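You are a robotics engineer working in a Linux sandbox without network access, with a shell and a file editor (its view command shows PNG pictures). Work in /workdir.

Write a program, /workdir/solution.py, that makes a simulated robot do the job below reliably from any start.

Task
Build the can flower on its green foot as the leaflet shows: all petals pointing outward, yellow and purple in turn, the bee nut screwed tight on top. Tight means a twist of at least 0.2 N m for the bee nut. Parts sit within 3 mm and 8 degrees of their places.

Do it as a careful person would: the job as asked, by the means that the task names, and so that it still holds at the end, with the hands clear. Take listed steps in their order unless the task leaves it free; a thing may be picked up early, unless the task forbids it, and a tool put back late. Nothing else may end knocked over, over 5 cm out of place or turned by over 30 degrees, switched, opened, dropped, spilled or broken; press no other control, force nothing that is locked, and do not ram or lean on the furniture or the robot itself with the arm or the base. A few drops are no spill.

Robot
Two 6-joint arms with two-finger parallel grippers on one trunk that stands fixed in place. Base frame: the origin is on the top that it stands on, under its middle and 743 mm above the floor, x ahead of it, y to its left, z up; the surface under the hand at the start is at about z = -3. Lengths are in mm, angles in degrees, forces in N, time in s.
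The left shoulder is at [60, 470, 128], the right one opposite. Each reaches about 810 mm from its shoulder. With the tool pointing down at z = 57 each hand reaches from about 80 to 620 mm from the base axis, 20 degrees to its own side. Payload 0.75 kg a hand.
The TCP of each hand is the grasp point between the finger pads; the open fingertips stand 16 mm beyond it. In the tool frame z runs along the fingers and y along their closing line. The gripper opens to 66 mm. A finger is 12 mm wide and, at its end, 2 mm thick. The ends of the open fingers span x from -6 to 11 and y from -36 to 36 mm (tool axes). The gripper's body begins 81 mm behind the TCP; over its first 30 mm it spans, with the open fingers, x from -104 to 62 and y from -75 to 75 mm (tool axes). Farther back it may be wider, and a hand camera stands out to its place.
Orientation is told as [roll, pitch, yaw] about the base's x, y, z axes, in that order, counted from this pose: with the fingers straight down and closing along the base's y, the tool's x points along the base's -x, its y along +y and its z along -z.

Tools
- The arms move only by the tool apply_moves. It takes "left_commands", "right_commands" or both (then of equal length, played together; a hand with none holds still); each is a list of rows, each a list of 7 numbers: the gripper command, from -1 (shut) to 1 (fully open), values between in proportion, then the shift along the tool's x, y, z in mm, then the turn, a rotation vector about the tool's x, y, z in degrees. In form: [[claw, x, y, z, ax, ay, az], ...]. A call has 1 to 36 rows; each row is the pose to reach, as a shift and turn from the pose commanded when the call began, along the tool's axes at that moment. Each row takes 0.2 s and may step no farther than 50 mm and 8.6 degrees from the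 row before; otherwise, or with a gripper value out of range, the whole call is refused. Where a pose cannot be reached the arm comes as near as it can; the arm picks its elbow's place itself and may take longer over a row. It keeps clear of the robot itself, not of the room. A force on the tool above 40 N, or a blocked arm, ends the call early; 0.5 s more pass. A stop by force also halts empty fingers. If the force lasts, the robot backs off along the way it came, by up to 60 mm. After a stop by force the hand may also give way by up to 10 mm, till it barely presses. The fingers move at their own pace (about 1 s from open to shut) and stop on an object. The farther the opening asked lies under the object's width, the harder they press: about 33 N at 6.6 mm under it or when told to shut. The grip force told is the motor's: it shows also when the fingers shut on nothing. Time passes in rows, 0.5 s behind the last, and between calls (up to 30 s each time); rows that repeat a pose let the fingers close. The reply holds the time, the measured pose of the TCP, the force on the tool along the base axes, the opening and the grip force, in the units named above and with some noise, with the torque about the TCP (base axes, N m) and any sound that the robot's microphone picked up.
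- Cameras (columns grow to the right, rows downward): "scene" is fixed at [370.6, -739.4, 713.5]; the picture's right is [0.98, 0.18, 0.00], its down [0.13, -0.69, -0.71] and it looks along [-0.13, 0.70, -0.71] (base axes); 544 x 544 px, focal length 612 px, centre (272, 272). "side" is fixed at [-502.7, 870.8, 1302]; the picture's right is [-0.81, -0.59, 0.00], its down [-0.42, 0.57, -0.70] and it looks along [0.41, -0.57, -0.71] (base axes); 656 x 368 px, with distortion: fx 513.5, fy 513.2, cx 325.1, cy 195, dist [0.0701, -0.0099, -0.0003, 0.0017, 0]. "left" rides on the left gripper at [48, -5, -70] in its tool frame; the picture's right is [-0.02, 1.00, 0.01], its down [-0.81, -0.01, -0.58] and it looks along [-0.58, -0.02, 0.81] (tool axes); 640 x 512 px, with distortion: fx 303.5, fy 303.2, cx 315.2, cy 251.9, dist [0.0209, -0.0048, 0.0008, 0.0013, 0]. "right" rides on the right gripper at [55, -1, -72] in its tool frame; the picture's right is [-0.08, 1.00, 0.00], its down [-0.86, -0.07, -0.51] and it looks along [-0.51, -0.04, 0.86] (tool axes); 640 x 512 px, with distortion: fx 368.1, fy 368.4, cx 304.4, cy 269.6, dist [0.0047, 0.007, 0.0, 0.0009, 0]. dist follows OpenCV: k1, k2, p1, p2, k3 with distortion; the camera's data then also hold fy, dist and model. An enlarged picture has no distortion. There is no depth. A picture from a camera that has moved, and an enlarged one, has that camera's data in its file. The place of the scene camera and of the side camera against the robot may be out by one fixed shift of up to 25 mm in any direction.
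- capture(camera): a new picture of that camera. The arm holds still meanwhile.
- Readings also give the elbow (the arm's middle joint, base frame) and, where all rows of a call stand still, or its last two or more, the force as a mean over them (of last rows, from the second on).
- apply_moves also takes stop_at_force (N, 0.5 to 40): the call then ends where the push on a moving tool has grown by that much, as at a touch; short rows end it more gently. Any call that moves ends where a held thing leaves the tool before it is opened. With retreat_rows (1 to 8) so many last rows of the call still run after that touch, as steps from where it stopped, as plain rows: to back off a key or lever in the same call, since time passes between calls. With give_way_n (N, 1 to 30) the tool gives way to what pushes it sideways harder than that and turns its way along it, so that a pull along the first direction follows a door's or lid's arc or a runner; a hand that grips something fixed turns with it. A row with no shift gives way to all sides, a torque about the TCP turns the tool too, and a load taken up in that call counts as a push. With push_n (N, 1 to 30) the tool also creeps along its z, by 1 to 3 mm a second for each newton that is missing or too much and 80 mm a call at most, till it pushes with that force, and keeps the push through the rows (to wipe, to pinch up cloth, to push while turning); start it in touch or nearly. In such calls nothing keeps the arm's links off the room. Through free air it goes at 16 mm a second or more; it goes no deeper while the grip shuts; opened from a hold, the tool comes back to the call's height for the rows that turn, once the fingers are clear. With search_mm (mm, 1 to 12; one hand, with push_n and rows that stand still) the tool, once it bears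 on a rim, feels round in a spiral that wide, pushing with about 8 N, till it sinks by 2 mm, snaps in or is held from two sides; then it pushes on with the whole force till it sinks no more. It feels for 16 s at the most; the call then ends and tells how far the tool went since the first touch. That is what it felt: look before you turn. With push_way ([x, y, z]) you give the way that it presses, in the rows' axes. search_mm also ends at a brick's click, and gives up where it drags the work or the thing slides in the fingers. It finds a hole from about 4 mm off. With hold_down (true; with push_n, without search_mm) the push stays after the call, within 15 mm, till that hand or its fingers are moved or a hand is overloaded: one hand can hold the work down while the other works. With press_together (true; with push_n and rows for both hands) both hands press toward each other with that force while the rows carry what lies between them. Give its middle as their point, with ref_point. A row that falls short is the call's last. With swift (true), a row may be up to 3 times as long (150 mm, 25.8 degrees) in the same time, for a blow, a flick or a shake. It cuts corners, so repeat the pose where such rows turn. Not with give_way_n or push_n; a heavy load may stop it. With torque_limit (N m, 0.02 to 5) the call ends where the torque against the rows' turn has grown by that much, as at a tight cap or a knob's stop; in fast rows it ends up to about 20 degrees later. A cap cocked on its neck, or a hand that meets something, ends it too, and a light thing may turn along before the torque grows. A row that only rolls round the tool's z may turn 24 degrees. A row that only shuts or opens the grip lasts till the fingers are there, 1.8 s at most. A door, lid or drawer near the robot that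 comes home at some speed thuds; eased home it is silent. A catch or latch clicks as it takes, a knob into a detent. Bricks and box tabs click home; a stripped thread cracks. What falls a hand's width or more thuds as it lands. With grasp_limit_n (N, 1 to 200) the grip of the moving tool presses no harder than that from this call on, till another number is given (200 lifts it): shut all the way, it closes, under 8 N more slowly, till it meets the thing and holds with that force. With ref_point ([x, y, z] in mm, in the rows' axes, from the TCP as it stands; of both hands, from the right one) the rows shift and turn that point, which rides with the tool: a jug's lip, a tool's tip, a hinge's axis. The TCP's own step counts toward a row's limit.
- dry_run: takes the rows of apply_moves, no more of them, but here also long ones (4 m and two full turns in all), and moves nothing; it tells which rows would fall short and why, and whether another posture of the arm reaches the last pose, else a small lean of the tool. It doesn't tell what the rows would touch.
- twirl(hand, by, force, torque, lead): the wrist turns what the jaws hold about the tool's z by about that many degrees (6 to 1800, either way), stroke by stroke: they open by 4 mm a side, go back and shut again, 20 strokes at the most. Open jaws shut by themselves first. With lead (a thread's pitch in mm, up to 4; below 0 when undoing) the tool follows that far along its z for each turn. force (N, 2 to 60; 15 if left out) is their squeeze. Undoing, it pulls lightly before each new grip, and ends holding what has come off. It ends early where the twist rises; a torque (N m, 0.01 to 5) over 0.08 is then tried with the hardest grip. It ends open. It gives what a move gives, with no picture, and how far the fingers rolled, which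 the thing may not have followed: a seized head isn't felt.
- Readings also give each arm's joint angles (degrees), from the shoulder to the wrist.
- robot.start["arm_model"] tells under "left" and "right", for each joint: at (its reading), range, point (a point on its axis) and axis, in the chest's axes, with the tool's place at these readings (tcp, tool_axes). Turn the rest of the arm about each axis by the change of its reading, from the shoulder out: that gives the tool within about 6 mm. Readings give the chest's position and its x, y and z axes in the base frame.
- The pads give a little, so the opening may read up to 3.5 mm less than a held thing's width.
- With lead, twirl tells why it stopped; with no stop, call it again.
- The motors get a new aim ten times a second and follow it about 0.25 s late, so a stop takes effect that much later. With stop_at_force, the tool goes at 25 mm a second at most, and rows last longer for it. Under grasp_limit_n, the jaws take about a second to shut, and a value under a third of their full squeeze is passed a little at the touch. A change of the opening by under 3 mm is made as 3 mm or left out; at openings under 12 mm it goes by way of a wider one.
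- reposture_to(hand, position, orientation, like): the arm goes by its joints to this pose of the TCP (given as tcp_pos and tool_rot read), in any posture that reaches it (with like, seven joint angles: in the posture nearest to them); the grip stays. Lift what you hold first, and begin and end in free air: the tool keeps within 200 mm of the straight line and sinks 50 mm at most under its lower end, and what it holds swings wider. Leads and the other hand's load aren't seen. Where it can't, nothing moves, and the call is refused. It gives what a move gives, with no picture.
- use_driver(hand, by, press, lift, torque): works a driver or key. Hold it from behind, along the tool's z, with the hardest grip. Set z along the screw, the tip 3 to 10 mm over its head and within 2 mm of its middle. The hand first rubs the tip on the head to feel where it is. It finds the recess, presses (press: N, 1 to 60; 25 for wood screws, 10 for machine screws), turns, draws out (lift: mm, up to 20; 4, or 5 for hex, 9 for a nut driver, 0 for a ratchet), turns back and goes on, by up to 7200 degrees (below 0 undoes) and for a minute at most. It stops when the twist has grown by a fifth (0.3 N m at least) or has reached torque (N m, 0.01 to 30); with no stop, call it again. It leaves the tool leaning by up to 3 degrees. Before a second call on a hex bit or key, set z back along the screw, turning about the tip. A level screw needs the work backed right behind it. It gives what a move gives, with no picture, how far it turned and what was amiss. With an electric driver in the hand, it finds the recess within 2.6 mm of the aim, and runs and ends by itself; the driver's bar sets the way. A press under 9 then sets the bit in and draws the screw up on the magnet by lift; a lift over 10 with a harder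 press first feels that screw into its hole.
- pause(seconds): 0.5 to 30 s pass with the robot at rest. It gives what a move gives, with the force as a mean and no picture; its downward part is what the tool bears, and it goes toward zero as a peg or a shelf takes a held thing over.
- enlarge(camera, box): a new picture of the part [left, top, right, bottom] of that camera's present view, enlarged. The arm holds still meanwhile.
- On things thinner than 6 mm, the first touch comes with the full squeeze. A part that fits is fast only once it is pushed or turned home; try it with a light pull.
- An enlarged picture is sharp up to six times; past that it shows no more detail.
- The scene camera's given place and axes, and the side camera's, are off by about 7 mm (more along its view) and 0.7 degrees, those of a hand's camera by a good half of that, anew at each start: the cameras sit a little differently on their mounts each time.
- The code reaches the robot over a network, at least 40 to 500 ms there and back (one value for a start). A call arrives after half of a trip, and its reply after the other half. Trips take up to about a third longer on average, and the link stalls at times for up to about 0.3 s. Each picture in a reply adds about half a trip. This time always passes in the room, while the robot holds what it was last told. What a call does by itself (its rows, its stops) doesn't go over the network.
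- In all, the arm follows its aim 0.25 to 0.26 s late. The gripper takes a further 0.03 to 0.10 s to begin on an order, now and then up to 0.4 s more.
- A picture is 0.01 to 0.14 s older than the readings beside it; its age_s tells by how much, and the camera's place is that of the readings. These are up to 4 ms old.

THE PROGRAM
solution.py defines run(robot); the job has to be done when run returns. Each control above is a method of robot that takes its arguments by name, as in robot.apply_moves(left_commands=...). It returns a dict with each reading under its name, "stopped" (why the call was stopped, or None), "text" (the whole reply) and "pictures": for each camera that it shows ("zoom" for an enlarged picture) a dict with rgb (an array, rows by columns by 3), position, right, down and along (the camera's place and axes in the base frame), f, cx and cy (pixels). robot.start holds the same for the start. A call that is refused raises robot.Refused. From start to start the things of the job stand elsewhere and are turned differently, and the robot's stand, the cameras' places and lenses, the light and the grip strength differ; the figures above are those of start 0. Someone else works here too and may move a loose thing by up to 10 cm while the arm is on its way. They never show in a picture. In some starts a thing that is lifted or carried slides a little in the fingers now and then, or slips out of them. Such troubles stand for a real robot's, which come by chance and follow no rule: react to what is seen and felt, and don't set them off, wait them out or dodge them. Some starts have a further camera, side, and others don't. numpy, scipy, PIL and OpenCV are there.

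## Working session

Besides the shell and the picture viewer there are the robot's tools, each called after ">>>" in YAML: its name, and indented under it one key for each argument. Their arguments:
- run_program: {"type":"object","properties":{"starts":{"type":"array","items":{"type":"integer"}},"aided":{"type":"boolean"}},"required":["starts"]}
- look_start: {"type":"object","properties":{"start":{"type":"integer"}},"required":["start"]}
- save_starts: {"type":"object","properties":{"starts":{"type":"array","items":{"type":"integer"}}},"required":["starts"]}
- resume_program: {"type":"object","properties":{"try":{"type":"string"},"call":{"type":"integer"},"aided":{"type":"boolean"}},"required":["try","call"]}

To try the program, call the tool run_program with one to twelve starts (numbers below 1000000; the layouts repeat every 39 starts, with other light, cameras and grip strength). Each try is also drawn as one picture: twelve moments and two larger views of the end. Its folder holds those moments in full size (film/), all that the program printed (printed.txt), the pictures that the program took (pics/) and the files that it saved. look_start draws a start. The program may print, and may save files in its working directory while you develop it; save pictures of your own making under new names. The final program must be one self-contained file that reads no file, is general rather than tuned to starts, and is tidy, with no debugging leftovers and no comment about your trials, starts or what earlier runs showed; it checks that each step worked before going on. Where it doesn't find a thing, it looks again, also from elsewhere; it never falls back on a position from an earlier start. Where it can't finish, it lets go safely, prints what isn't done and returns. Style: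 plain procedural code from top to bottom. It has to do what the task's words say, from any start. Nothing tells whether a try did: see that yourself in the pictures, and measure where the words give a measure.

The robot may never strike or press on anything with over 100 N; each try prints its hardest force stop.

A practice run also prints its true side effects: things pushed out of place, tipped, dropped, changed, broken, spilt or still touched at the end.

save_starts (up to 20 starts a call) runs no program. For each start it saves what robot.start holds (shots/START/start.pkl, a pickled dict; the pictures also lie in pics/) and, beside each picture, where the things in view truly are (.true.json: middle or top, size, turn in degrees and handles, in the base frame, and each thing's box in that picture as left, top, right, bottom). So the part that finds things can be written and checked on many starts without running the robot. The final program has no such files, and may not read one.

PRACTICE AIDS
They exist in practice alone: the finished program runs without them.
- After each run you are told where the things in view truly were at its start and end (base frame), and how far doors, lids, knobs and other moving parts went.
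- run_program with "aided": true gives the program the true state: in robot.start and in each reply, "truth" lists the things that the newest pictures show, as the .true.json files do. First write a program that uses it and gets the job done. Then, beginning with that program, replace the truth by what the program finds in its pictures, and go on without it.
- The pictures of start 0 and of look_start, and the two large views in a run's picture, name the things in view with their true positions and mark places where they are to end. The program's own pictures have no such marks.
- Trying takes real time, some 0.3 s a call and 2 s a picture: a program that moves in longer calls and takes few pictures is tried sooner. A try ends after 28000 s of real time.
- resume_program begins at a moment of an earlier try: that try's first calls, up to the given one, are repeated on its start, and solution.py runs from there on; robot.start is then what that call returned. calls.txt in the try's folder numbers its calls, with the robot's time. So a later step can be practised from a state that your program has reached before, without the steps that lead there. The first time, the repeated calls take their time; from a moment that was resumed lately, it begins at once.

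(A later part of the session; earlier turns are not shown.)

```bash
cd /workdir && cat src/30_space.py src/40_pictures.py src/50_fitting.py
```

```text
# ---------------------------------------------------------------- free space

FINGERTIP = np.array([3.6, 0.0, 16.5])
PARKED = np.array([-8.0, -28.0, 104.0, 0.0, 95.0, 0.0])


def finger_section(back):
    """Half the width, the inner face's setback and the thickness of a finger, this far behind its tip."""
    return min(5.1 + 0.35 * back, 29), 0.07 * back, min(2 + 0.42 * back, 24)


def hand_balls(hand, gap):
    """Balls (x, y, z, radius) that fill the hand, in its tool frame."""
    balls = []
    for back, side in itertools.product((1.2, 4, 7.5, 12.5, 19.5, 28.5, 40, 56, 76), (-1, 1)):
        half, setback, thickness = finger_section(back)
        for x in np.linspace(-1, 1, 3) * (half - thickness / 2):
            balls.append([FINGERTIP[0] + x, side * (gap / 2 + setback + thickness / 2), FINGERTIP[2] - back,
                          thickness / 2 + 0.03 * back])
    balls += [[x, y, -93, 21] for x in (-16, 12) for y in np.linspace(-62, 62, 6)]
    balls += [[*ARMS[hand]["mount"][:3, 3] - [0, 0, 9], 19], [35, 0, -102, 22], [-90, 0, -117, 44], [-52, 0, -120, 30]]
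    return np.array(balls + [[-8, 0, z, 42] for z in (-128, -165, -200)])


def load_balls(kind, grasp):
    """Balls on a part that is held with this grasp, in the tool frame."""
    skin = SHAPES[kind]["skin"][:, :3]
    _, sparse = np.unique(np.round(skin / 9), axis=0, return_index=True)
    return np.c_[moved(inv(grasp), skin[sparse]), np.full(len(sparse), 5.0)]


def arm_balls(hand, poses, gap, extra=None):
    """The middles (pose, ball, 3) and the radii of the balls that fill the hand and the forearm."""
    balls = hand_balls(hand, gap) if extra is None else np.vstack([hand_balls(hand, gap), extra])
    middles = np.einsum("kij,nj->kni", poses[:, :3, :3], balls[:, :3]) + poses[:, None, :3, 3]
    joints = inverse(hand, poses) * ARMS[hand]["signs"]
    elbow = Rotation.from_euler("ZY", joints[:, :2], degrees=True).apply(UPPER_ARM) + ARMS[hand]["shoulder"]
    wrist = poses[:, :3, 3] - HAND_LENGTH * poses[:, :3, 2]
    forearm = wrist[:, None] + np.linspace(0.2, 1, 5)[:, None] * (elbow - wrist)[:, None]
    return np.hstack([middles, forearm]), np.r_[balls[:, 3], np.full(5, 42.0)]


def robot_cloud():
    """Points on the robot's post and on the bases of its arms."""
    rings = [circle(55 if z < 95 else 28, z, 32) for z in range(5, 600, 12)]
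    for hand in HANDS:
        under = ARMS[hand]["shoulder"] * [1, 1, 0]
        rings += [circle(80 if z < 90 else 62, z, 44) + under for z in range(5, 175, 12)]
    return np.vstack(rings)


def part_cloud(part):
    return moved(part["pose"], SHAPES[part["kind"]]["skin"][:, :3])


def parts_that_are(*states, kind=None):
    return [part for part in WORLD["parts"] if part["state"] in states and kind in (None, part["kind"])]


def obstacles(left_out=None, added=()):
    """A search tree of points on all that stands on the table, with a part left out or more points added."""
    clouds = [part_cloud(part) for part in parts_that_are("loose", "built") if part is not left_out]
    return cKDTree(np.vstack([WORLD["fixed"], *clouds, *added]), balanced_tree=False)


def ball_room(middles, radii, tree, far):
    """How far each ball is from the table and the obstacles, counted no farther than far."""
    room = np.minimum(middles[..., 2] - WORLD["table"] - radii, far)
    for group in (radii < 8, (radii >= 8) & (radii < 25), radii >= 25):
        distances = tree.query(middles[:, group], distance_upper_bound=radii[group].max() + far)[0]
        room[:, group] = np.minimum(room[:, group], distances - radii[group])
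    return room


def clearances(hand, poses, tree):
    """For each tool pose, the least distance from the arm and its load to the table and the obstacles."""
    load = ARMS[hand]["load"]
    extra = load_balls(load["kind"], load["grasp"]) if load else None
    return ball_room(*arm_balls(hand, np.asarray(poses), coming_gap(hand), extra), tree, 24.0).min(1)


def ease(hand, poses, gap, tree):
    """For each tool pose, the room that the arm has, as a share of what it needs for close work."""
    middles, radii = arm_balls(hand, np.asarray(poses), gap)
    return (ball_room(middles, radii, tree, 12.0) / np.minimum(1.2 + 0.35 * radii, 6)).min(1)


def route_room(hand, stops, tree):
    """How much more room a route has than it needs; it needs less near its ends."""
    path = [stops[0]]
    for a, b in zip(stops, stops[1:]):
        path += list(np.linspace(a, b, 2 + int(np.abs((b - a) * [1, 1, 1, 0.5, 0.5, 0.3]).max() / 1.8))[1:])
    poses = np.array([pose_at(hand, joints) for joints in path])
    room = clearances(hand, poses, tree)
    needs = [min(room[end], 8) - 3 + 0.15 * norm(poses[:, :3, 3] - poses[end, :3, 3], axis=1) for end in (0, -1)]
    return (room - np.minimum(np.minimum(*needs), 18)).min()


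def raised(joints, rise, fold=0):
    return np.clip(joints + [0, -rise - fold, fold, 0, 0, 0], LOWEST, HIGHEST) if rise or fold else joints


def travel(hand, goal, rest=2):
    """Swings the arm to these joint readings, over or round what is in the way."""
    if goal is not PARKED and np.abs(read_joints(other(hand)) - PARKED)[:3].max() > 8:
        travel(other(hand), PARKED, rest=0)
    start, tree = read_joints(hand), obstacles()
    routes = [[start, goal]] + [[start, raised((start + goal) / 2, rise), goal] for rise in (4, 9, 15)]
    backed = [[joints_for(hand, pose_at(hand, end) @ shift(z=-back)) for end in (start, goal)] for back in (35, 80)]
    routes += [[start, first, raised((first + last) / 2, rise), last, goal] for first, last in backed for rise in (0, 9)
               if joint_room(np.array([first, last])).min() > 0 and np.abs([first - start, last - goal]).max() < 40]
    rises = sorted(itertools.product((0, 6, 13, 22), (0, 6, 13, 22), (0, 25)), key=sum)[1:]
    routes += [[start, raised(start, up, fold), raised(goal, down, fold), goal] for up, down, fold in rises]
    routes += [[start, raised(start, up), raised(start, 24, 25), raised(goal, 24, 25), raised(goal, down), goal]
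               for up, down in itertools.product((8, 20), repeat=2)]
    route = next((route for route in routes if route_room(hand, route, tree) >= 0), None)
    if route is None:
        route = max(routes, key=lambda route: route_room(hand, route, tree))
        if route_room(hand, route, tree) < -8:
            raise Setback("there is no free way")
    path = [joints for a, b in zip(route, route[1:]) if a is not b for joints in swing_path(hand, a, b)]
    follow(hand, path, rest, swift=True)


# ---------------------------------------------------------------- pictures

HUES = {"purple": (255, 315, 0.2), "teal": (148, 192, 0.25), "green": (85, 148, 0.25), "yellow": (46, 75, 0.3),
        "brass": (33, 52, 0.45), "wood": (26, 46, 0.25), "orange": (8, 31, 0.55)}


def take_picture(hand, box=None):
    taken = call("enlarge", camera=hand, box=box or [0, 0, *ARMS[hand]["lens"]["size"].tolist()])["pictures"]["zoom"]
    return dict(lens_of(taken), hand=hand, joints=read_joints(hand), gap=finger_gap(hand),
                rgb=cv2.GaussianBlur(np.asarray(taken["rgb"], np.float32), (0, 0), 0.8))


def zoom_on(hand, points, margin):
    """An enlarged picture that shows these points with a margin round them."""
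    lens, local = ARMS[hand]["lens"], moved(inv(tool_pose(hand) @ ARMS[hand]["mount"]), points)
    size, spots = lens["size"], pixels(lens, local)
    pad = margin * lens["focal"] / max(local[:, 2].mean(), 50)
    low, high = np.clip(spots.min(0) - pad, 0, size), np.clip(spots.max(0) + pad, 0, size)
    half = size / 2 * np.clip(((high - low) / size).max(), 1 / 6, 1)
    middle = np.clip((low + high) / 2, half, size - half)
    return take_picture(hand, np.round(np.r_[middle - half, middle + half]).astype(int).tolist())


def camera_of(picture):
    return pose_at(picture["hand"], picture["joints"]) @ ARMS[picture["hand"]]["mount"]


def pixels(picture, local):
    return local[..., :2] / np.maximum(local[..., 2:], 5.0) * picture["focal"] + picture["centre"]


def inside(picture, spots, border=3):
    return ((spots >= border) & (spots < picture["size"] - 1 - border)).all(-1)


def on_level(picture, spots, height):
    """Where the rays of these pixels pass a height over the table."""
    camera = camera_of(picture)
    slopes = (np.atleast_2d(spots) - picture["centre"]) / picture["focal"]
    rays = np.c_[slopes, np.ones(len(slopes))] @ camera[:3, :3].T
    return camera[:3, 3] + rays * (WORLD["table"] + height - camera[2, 3]) / np.minimum(rays[:, 2:], -0.05)


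def values_at(image, spots):
    columns, rows = np.clip(np.round(spots), 0, np.array(image.shape[1::-1]) - 1).astype(int).T
    return image[rows, columns]


def grown(mask, reach):
    brush = cv2.getStructuringElement(cv2.MORPH_ELLIPSE, (2 * int(reach) + 1,) * 2)
    return cv2.dilate(mask.astype(np.uint8), brush) > 0


def patches(mask, least):
    """The connected patches of a mask that have at least so many pixels, the largest first."""
    _, labels, stats, _ = cv2.connectedComponentsWithStats(mask.astype(np.uint8), connectivity=4)
    return [labels == i for i in 1 + np.argsort(-stats[1:, 4]) if stats[i, 4] >= least]


def outline_of(mask):
    return cv2.convexHull(cv2.findNonZero(mask.astype(np.uint8)))[:, 0].astype(float)


def finger_solids(gap):
    """The corners of convex solids that cover the fingers, in the tool frame."""
    solids = []
    for side, backs in itertools.product((-1, 1), ((-0.4, 45), (45, 56, 68, 88))):
        corners = []
        for back in backs:
            half, setback, thickness = finger_section(back)
            half += 0.5 if back < 50 else 5
            corners += [[FINGERTIP[0] + x, side * (gap / 2 + setback + y), FINGERTIP[2] - back]
                        for x in (-half, half) for y in (-0.4, thickness + 0.5)]
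        solids.append(np.array(corners))
    return solids


def covered(picture, solids):
    """The pixels that these convex solids cover."""
    mask, back = np.zeros(picture["rgb"].shape[:2], np.uint8), inv(camera_of(picture))
    for corners in solids:
        cv2.fillConvexPoly(mask, cv2.convexHull(np.round(pixels(picture, moved(back, corners))).astype(np.int32)), 1)
    return mask > 0


def finger_mask(picture):
    tool = pose_at(picture["hand"], picture["joints"])
    return covered(picture, [moved(tool, corners) for corners in finger_solids(picture["gap"])])


def parts_mask(picture, parts):
    return covered(picture, [moved(part["pose"], corners) for part in parts for corners in SHAPES[part["kind"]]["corners"]])


def steepness(picture):
    """The change of colour from pixel to pixel, as a share of the brightness."""
    smooth = np.log(cv2.GaussianBlur(picture["rgb"], (0, 0), 0.8) + 25)
    return np.hypot(cv2.Sobel(smooth, -1, 1, 0), cv2.Sobel(smooth, -1, 0, 1)).max(2) / 8


def learn_cast(picture):
    """Takes a camera's colour cast from the grey table."""
    rgb = picture["rgb"]
    plain = rgb[(steepness(picture) < 0.015) & (rgb.min(2) > 70) & (rgb.max(2) < 245) & (rgb.min(2) > 0.65 * rgb.max(2))]
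    if len(plain) > 1000:
        ARMS[picture["hand"]]["casts"].append(np.median(plain / plain.mean(1, keepdims=True), axis=0))


def tones(picture):
    """Hue, saturation and brightness, with the colour cast taken out."""
    if "tones" not in picture:
        cast = np.median(ARMS[picture["hand"]]["casts"] or [np.ones(3)], axis=0)
        picture["tones"] = cv2.split(cv2.cvtColor(np.float32(picture["rgb"] / cast / 255), cv2.COLOR_RGB2HSV))
    return picture["tones"]


def colour_mask(picture, colour):
    hue, saturation, brightness = tones(picture)
    if colour == "white":
        return (saturation < 0.25) & (brightness > 0.25)
    low, high, least = HUES[colour]
    return (hue >= low) & (hue < high) & (saturation > least) & (saturation * brightness > 0.06)


def table_mask(picture):
    """The pixels of a wide picture that show bare table: large, smooth, grey patches."""
    _, saturation, brightness = tones(picture)
    plain = (saturation < 0.16) & (brightness > 0.17) & ~grown(steepness(picture) > 0.025, 1)
    plain &= ~grown(finger_mask(picture), 6)
    return np.any([np.zeros_like(plain)] + patches(plain, (0.27 * picture["focal"]) ** 2), axis=0)


def spots_in(picture):
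    """The outlines, on the table, of what may be parts in a wide picture."""
    table, fingers = table_mask(picture), grown(finger_mask(picture), 8)
    warm = colour_mask(picture, "wood") | colour_mask(picture, "orange") | colour_mask(picture, "brass")
    masks = [colour_mask(picture, colour) for colour in ("purple", "teal", "green", "yellow")]
    masks = [~grown(~grown(mask, 2), 2) for mask in masks + [warm]]
    if WORLD["surveyed"]:
        known = grown(parts_mask(picture, parts_that_are("loose", "built")), 4)
        table, masks = table | grown(known, 4), [mask & ~known for mask in masks]
    pale = grown(~grown(table | fingers | (tones(picture)[1] > 0.3), 6), 6)
    spots = []
    for mask in [~table, pale] + masks:
        for patch in patches(mask, 25):
            away, outline = cv2.distanceTransform(np.uint8(~patch), cv2.DIST_L2, 3), outline_of(patch)
            bare = max(table[(away > 4) & (away < reach)].sum() / (away < reach)[away > 4].sum() for reach in (10, 28))
            if bare > 0.22 and not fingers[patch].any() and inside(picture, outline).all():
                points = on_level(picture, outline, 8)
                if 3.5 < spread(points) < 80:
                    spots.append(points)
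    return sorted(spots, key=spread, reverse=True)


def spread(points):
    return norm(points - points.mean(0), axis=1).max()


# ---------------------------------------------------------------- finding a part's pose in a picture

GOOD_FIT = 0.55


def facing_edges(shape, eye):
    """Which edge samples show from this place in the part's frame, unless something is in front."""
    edges = shape["edges"]
    first, second = (np.einsum("ij,ij->i", eye - edges[:, :3], edges[:, i:i + 3]) > 0 for i in (6, 9))
    return np.flatnonzero(np.where(edges[:, 12] < 0, first & second, (first != second) | (first & (edges[:, 12] > 0))))


def behind(points, eye, planes, margin=0.0):
    """Which points a convex solid hides from the eye."""
    slope = (eye - points) @ planes[:, :3].T
    crossing = (margin - points @ planes[:, :3].T - planes[:, 3]) / np.where(slope == 0, 1e-9, slope)
    return np.where(slope < 0, crossing, 0).max(1, initial=0) < np.where(slope >= 0, crossing, 1).min(1, initial=1)


def hand_screens(hand, gap, part=None):
    """What the hand and its load put in the camera's way, as (pose, planes) in the tool frame."""
    screens, load = [(np.eye(4), planes_of(corners)) for corners in finger_solids(gap)], ARMS[hand]["load"]
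    if load and load is not part:
        screens += [(inv(load["grasp"]), planes) for planes in SHAPES[load["kind"]]["planes"]]
    return screens


def part_screens(place, part=None):
    return [(near["pose"], planes) for near in parts_that_are("loose", "built")
            if near is not part and norm((middle_of(near) - place)[:2]) < 100
            for planes in SHAPES[near["kind"]]["planes"]]


def screens_in(picture, place, part=None):
    tool = pose_at(picture["hand"], picture["joints"])
    return [(tool @ pose, planes) for pose, planes in hand_screens(picture["hand"], picture["gap"], part)] + \
        part_screens(place, part)


def unscreened(points, eye, screens, margin=0.3):
    free = np.ones(len(points), bool)
    for pose, planes in screens:
        back = inv(pose)
        free[free] = ~behind(moved(back, points[free]), moved(back, eye), planes, margin)
    return free


def middle_of(part):
    return moved(part["pose"], SHAPES[part["kind"]]["middle"])


def seen_edges(picture, kind, pose, screens):
    """The edge samples that the picture shows, and their share of those that face the camera."""
    shape, camera = SHAPES[kind], camera_of(picture)
    eye = moved(inv(pose), camera[:3, 3])
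    chosen = facing_edges(shape, eye)
    for piece, planes in enumerate(shape["planes"]):
        chosen = chosen[(shape["edges piece"][chosen] == piece) | ~behind(shape["edges"][chosen, :3], eye, planes, -0.05)]
    points = moved(pose, shape["edges"][chosen, :3])
    shown = inside(picture, pixels(picture, moved(inv(camera), points))) & unscreened(points, camera[:3, 3], screens)
    return shape["edges"][chosen[shown]], shown.sum() / max(len(shown), 1)


def drawn_edges(picture, local, edges):
    """The pixels of edge samples, and the edges' normals in the picture."""
    spots = pixels(picture, moved(local, edges[:, :3]))
    ways = unit(pixels(picture, moved(local, edges[:, :3] + 0.1 * edges[:, 3:6])) - spots)
    return spots, ways[:, ::-1] * [-1, 1]


def contrasts(picture, spots, normals, reach):
    """The strength of an edge of the right direction at each offset along the normals."""
    step = max(0.5, reach / 20)
    offsets = np.arange(-int(reach / step) - 2, int(reach / step) + 3) * step
    grid = spots[:, None] + normals[:, None] * offsets[:, None]
    left, middle, right = (cv2.remap(picture["rgb"], np.float32(grid + side * normals[:, None, ::-1] * [-1.5, 1.5]),
                                     None, cv2.INTER_LINEAR, borderMode=cv2.BORDER_REPLICATE) for side in (-1, 0, 1))
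    mean = (left + middle + right) / 3
    across = norm(mean[:, 2:] - mean[:, :-2], axis=2) / min(2 * step, 3)
    return offsets[1:-1], np.maximum(across - norm(left - right, axis=2)[:, 1:-1] / 3, 0)


def nearest_edges(picture, spots, normals, reach):
    """How far along each normal the picture's edge lies, and whether there is one."""
    offsets, strength = contrasts(picture, spots, normals, reach)
    before, at, after = strength[:, :-2], strength[:, 1:-1], strength[:, 2:]
    peaks = at * (at >= before) * (at > after) * (at > 1.5)
    best = np.arange(len(spots)), (np.sqrt(peaks) * np.exp(-1.2 * (offsets[1:-1] / reach) ** 2)).argmax(1)
    fine = 0.5 * (before - after)[best] / np.minimum((before - 2 * at + after)[best], -1e-6)
    return offsets[1:-1][best[1]] + np.clip(fine, -1, 1) * (offsets[1] - offsets[0]), peaks[best] > 0


def edge_slopes(picture, local, edges, normals):
    """How many pixels each edge moves for a shift or a turn in the part's own frame."""
    points = moved(local, edges[:, :3])
    pull = np.c_[normals, -(normals * points[:, :2]).sum(1) / points[:, 2]] * picture["focal"] / points[:, 2:]
    pull = pull @ local[:3, :3]
    return np.c_[pull, np.radians(np.cross(edges[:, :3], pull))]


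def slide_onto_edges(picture, local, edges, reach, depth):
    """Shifts a pose in the camera's frame to where most of its edges meet edges of the picture."""
    spots, normals = drawn_edges(picture, local, edges)
    ray = moved(local, edges[:, :3]).mean(0)
    per_mm = picture["focal"] / ray[2]
    steps = np.linspace(-reach, reach, 2 * int(min(reach * per_mm / 1.5, 12)) + 3)
    shifts = np.array(list(itertools.product(steps, steps, np.linspace(-depth, depth, 5))))
    shifts = shifts * [1, 1, 0] + shifts[:, 2:] * unit(ray)
    travels = shifts @ local[:3, :3] @ edge_slopes(picture, local, edges, normals)[:, :3].T
    offsets, strength = contrasts(picture, spots, normals, np.abs(travels).max())
    strength = cv2.GaussianBlur(strength / (strength + 8), (3, 1), 0.6)
    cells = np.round((travels - offsets[0]) / (offsets[1] - offsets[0])).astype(int)
    return shift(*shifts[strength[np.arange(len(edges)), cells].sum(1).argmax()]) @ local


def fit_pose(picture, kind, pose, screens=(), reach=2.0, slack=(8.0, 8.0)):
    """Fits a part's edges to the picture. Slack tells how many mm and degrees the given pose may be off."""
    camera = camera_of(picture)
    prior = local = inv(camera) @ pose
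    stiffness = np.diag(np.repeat(slack, 6 // len(slack)) ** -2.0)
    per_mm = picture["focal"] / max(moved(local, SHAPES[kind]["middle"])[2], 40)
    widest = max(3.0, per_mm * min(reach, SHAPES[kind]["radius"] / 20))
    for turn_number, window in enumerate([*np.geomspace(widest, 2.5, 7), 2.5, 2.5]):
        if turn_number % 4 == 0:
            edges, shown = seen_edges(picture, kind, camera @ local, screens)
            if len(edges) < 20:
                return dict(kind=kind, pose=pose, score=0.0, shown=0.0)
        if turn_number == 0:
            local = slide_onto_edges(picture, local, edges[::1 + len(edges) // 160], reach, slack[0] / 2)
        spots, normals = drawn_edges(picture, local, edges)
        gaps, found = nearest_edges(picture, spots, normals, window)
        slopes, step = edge_slopes(picture, local, edges, normals), np.zeros(6)
        for width in window / np.array([1, 2, 3.5]):
            weights = found / (1 + ((gaps - slopes @ step) / width) ** 2) ** 2 * 1200 / len(edges) / window ** 2
            knowledge = slopes.T @ (slopes * weights[:, None])
            step = np.linalg.solve(knowledge + stiffness, slopes.T @ (weights * gaps) + stiffness @ six_of(inv(local) @ prior))
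        local = local @ nudge(step)
    score = np.mean(found & (np.abs(gaps - slopes @ step) < max(0.8, 0.1 * per_mm)))
    return dict(kind=kind, pose=camera @ local, local=local, score=score, shown=shown, hand=picture["hand"],
                joints=picture["joints"], scale=WORLD["scale"], doubt=inv(knowledge + stiffness))


def paint_share(picture, sighting, colour, screens):
    """The share of a part's painted surface that shows this colour, glare left out."""
    shape, local = SHAPES[sighting["kind"]], sighting["local"]
    skin, eye = shape["skin"][shape["painted"]], inv(local)[:3, 3]
    skin = skin[np.einsum("ij,ij->i", unit(eye - skin[:, :3]), skin[:, 3:]) > 0.3]
    spots = pixels(picture, moved(local, skin[:, :3]))
    spots = spots[inside(picture, spots) & unscreened(moved(sighting["pose"], skin[:, :3]), camera_of(picture)[:3, 3], screens)]
    right = values_at(colour_mask(picture, colour), spots)
    glare = ~right & (values_at(picture["rgb"], spots).max(1, initial=0) > 205) & (values_at(tones(picture)[1], spots) < 0.3)
    return right.sum() / (3 + np.sum(~glare))


def turned_rests(kind, rests):
    """The given poses, each turned about the vertical in fine steps."""
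    period, step = SHAPES[kind]["period"], min(20.0, 300 / SHAPES[kind]["radius"])
    return [turn("z", angle) @ rest for rest in rests
            for angle in np.arange(0, max(period, 1) if abs(rest[2, 2]) > 0.9999 else 360, step)]


def likely_poses(picture, kind, patch, place, rests, count):
    """The best of the given ways to lie near a place, by coarse edges and by a patch of the part's colour."""
    shape, camera = SHAPES[kind], camera_of(picture)
    back = inv(camera)
    cell = max(0.5, shape["radius"] / 42)
    shrink = min(1.0, moved(back, place)[2] / picture["focal"] / cell)
    small = dict(focal=picture["focal"] * shrink, centre=(picture["centre"] + 0.5) * shrink - 0.5)
    corner = pixels(small, moved(back, place)) - 64
    small["centre"] = small["centre"] - corner
    rgb, paint = (cv2.warpAffine(cv2.resize(image, None, fx=shrink, fy=shrink, interpolation=cv2.INTER_AREA),
                                 np.c_[np.eye(2), -corner], (128, 128), borderMode=cv2.BORDER_REPLICATE)
                  for image in (picture["rgb"], np.float32(patch)))
    slope = (cv2.Sobel(rgb, -1, 1, 0) + 1j * cv2.Sobel(rgb, -1, 0, 1)) / 8
    grain = (slope ** 2).sum(2) / ((np.abs(slope) ** 2).sum(2) + 60)
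    waves = np.fft.fftfreq(128) ** 2
    grain, paint = np.fft.fft2(grain) * np.exp(-16 * (waves + waves[:, None])), np.fft.fft2(paint)
    skin, ranked = shape["skin"][shape["painted"]], []
    for rest in rests:
        local = back @ shift(*(place - moved(rest, shape["middle"]))[:2], WORLD["table"]) @ rest
        eye = inv(local)[:3, 3]
        spots, normals = drawn_edges(small, local, shape["edges"][facing_edges(shape, eye)])
        facing = np.maximum(np.einsum("ij,ij->i", unit(eye - skin[:, :3]), skin[:, 3:]), 0)
        match = 0
        for seen, where, weights in ((grain, spots, (normals @ [1, 1j]) ** 2 / len(spots)),
                                     (paint, pixels(small, moved(local, skin[:, :3])), 0.3 * facing / facing.sum())):
            pattern = np.zeros((128, 128), np.complex64)
            np.add.at(pattern, tuple(np.round(where[:, ::-1]).astype(int).T % 128), weights)
            match = match + seen * np.fft.fft2(pattern).conj()
        match = np.fft.ifft2(match).real
        way = wrap(np.array(np.unravel_index(match.argmax(), match.shape))[::-1], 128)
        middle = moved(camera @ local, shape["middle"])
        target = on_level(picture, pixels(picture, moved(back, middle)) + way / shrink, middle[2] - WORLD["table"])[0]
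        ranked.append((match.max(), shift(*target - middle) @ camera @ local))
    chosen = []
    for _, pose in sorted(ranked, key=lambda entry: -entry[0]):
        if len(chosen) < count and all(np.trace(pose[:3, :3].T @ taken[:3, :3]) < 2.94 for taken in chosen):
            chosen.append(pose)
    return chosen


def best_fit(picture, kind, colour, poses, part=None, **options):
    """The best fit from these poses, if it is good and the part has its colour."""
    screens, best = screens_in(picture, poses[0][:3, 3], part), None
    for pose in poses:
        sighting = fit_pose(picture, kind, pose, screens, **options)
        if 0.33 < sighting["score"]:
            again = fit_pose(picture, kind, sighting["pose"], screens, **dict(options, reach=1.2))
            sighting = again if again["score"] > sighting["score"] - 0.03 else sighting
        if sighting["score"] > (best["score"] if best else GOOD_FIT) and paint_share(picture, sighting, colour, screens) > 0.35:
            best = dict(sighting, colour=colour)
            if best["score"] > 0.85:
                break
    return best


def ways_to_lie(kind, thorough):
    """The poses in which a part is looked for: the common ones, or the rare ones and any slant."""
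    rests = SHAPES[kind]["rests"]
    if not thorough:
        return turned_rests(kind, rests.values() if "petal" in kind else [rests["upright"]])
    slants = [turn("y", pitch) @ turn("x", roll) for pitch in (-40, -12, 15) for roll in range(15, 360, 30)]
    if "petal" not in kind:
        slants = [*list(rests.values())[1:], turn("x", 20)]
    return turned_rests(kind, [shift(z=-moved(pose, SHAPES[kind]["hull"])[:, 2].min()) @ pose for pose in slants])
```

```bash
cd /workdir && sed -n 72,165p src/10_arm.py
```

```text
    rest = np.swapaxes(forearm, -1, -2) @ poses[..., :3, :3]
    joints = [waist, lean - crook, bend + crook, np.arctan2(rest[..., 1, 2], rest[..., 0, 2]),
              np.arccos(np.clip(rest[..., 2, 2], -1, 1)), np.arctan2(rest[..., 2, 1], -rest[..., 2, 0])]
    return np.degrees(np.stack(joints, -1)) * ARMS[hand]["signs"]


def joints_for(hand, poses):
    """The joint readings at which the tool truly has these poses."""
    return wrap(inverse(hand, poses) - ARMS[hand]["offsets"])


def pose_at(hand, joints):
    return forward(hand, joints + ARMS[hand]["offsets"])


def joint_room(joints):
    return np.minimum(joints - LOWEST, HIGHEST - joints).min(-1)


def jacobian(hand, joints):
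    back = inv(forward(hand, joints))
    return np.stack([six_of(back @ forward(hand, joints + step)) * 100 for step in np.eye(6) / 100], 1)


def read_joints(hand):
    """The joint readings, made finer by the reading of the tool's pose."""
    joints = np.array(LINK["last"][hand + "_joint angles"])[JOINTS]
    slope = jacobian(hand, joints)
    rest = six_of(inv(forward(hand, joints)) @ read_pose(hand))
    return joints + np.linalg.solve(slope.T @ slope + np.eye(6), slope.T @ rest)


def tool_pose(hand):
    return pose_at(hand, read_joints(hand))


def finger_gap(hand):
    return LINK["last"][hand + "_finger_gap"]


def coming_gap(hand):
    """The opening that the fingers have, or take with the next move."""
    return finger_gap(hand) if ARMS[hand]["load"] else ARMS[hand]["gap"]


def call(name, **arguments):
    try:
        reply = getattr(LINK["robot"], name)(**arguments)
    except LINK["robot"].Refused as refusal:
        raise Setback(f"{name} was refused: {refusal}") from None
    if "left_tcp_pos" in reply:
        LINK["last"] = reply
    return reply


def send(hand, poses, last_gap=None, **options):
    """Plays commanded poses as rows, and keeps track of where the command stands."""
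    arm = ARMS[hand]
    gaps = [arm["gap"]] * (len(poses) - 1) + [arm["gap"] if last_gap is None else last_gap]
    for first in range(0, len(poses), 36):
        batch, back = list(zip(poses, gaps))[first:first + 36], inv(arm["command"])
        rows = [np.r_[2 * gap / FULL_GAP - 1, six_of(back @ pose)].tolist() for pose, gap in batch]
        reply = call("apply_moves", **{hand + "_commands": rows}, **options)
        arm["command"], arm["gap"] = batch[-1]
        if reply["stopped"] or "out of reach" in reply["text"]:
            forget_command(hand)
            raise Setback(reply["stopped"] or "the arm fell short")


def order_for(hand, joints, way):
    """What to command for the joints to stop at these readings, each sliding the given way or left slack."""
    lean, crook, twist, bend = np.radians(joints[1:5])
    load = 0.15 * np.cos(lean) + 0.75 * np.sin(lean) + np.sin(lean + crook) * (0.45 + 0.15 * np.cos(bend)) \
        + 0.15 * np.cos(lean + crook) * np.sin(bend) * np.cos(twist)
    sag, drag = ARMS[hand]["friction"].reshape(2, 6) + [[0, 1.17 * load, 0.45, 0, 0, 0],
                                                        [0.1, 0.2 + 0.67 * abs(load), 0.4, 0.18, 0.2, 0.16]]
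    return joints - sag + drag * way


def follow(hand, path, rest=1, free=True, **options):
    """Leads the joints along a path. The move is free if it is to touch nothing at its end."""
    arm, start = ARMS[hand], read_joints(hand)
    kept = np.r_[np.ones(6), np.full(12, np.exp(-norm(path[-1] - start) / 150 - 0.01))]
    arm["friction"] = arm["friction"] * kept[6:]
    arm["doubt"] = arm["doubt"] * np.outer(kept, kept) + np.diag(np.r_[np.zeros(6), WANDER] ** 2 * (1 - kept ** 2))
    reach, swing = (140.0, 24.0) if options.get("swift") else (48.0, 8.3)
    stretch, poses, shake = np.zeros(6), [arm["command"]], arm["shake"]
    for joints, step in zip(path, np.diff([start, *path], axis=0)):
        stretch = np.where(step * stretch < 0, 0, stretch) + step
        pose = forward(hand, order_for(hand, joints, np.clip(stretch / 0.1, -1, 1)))
        shake = 0.6 * shake + 0.025 * norm((pose - poses[-1])[:3, 3])
        poses += straight(poses[-1], pose, reach, swing)
    arm["shake"] = shake
    send(hand, poses[1:] + poses[-1:] * rest, **options)
```

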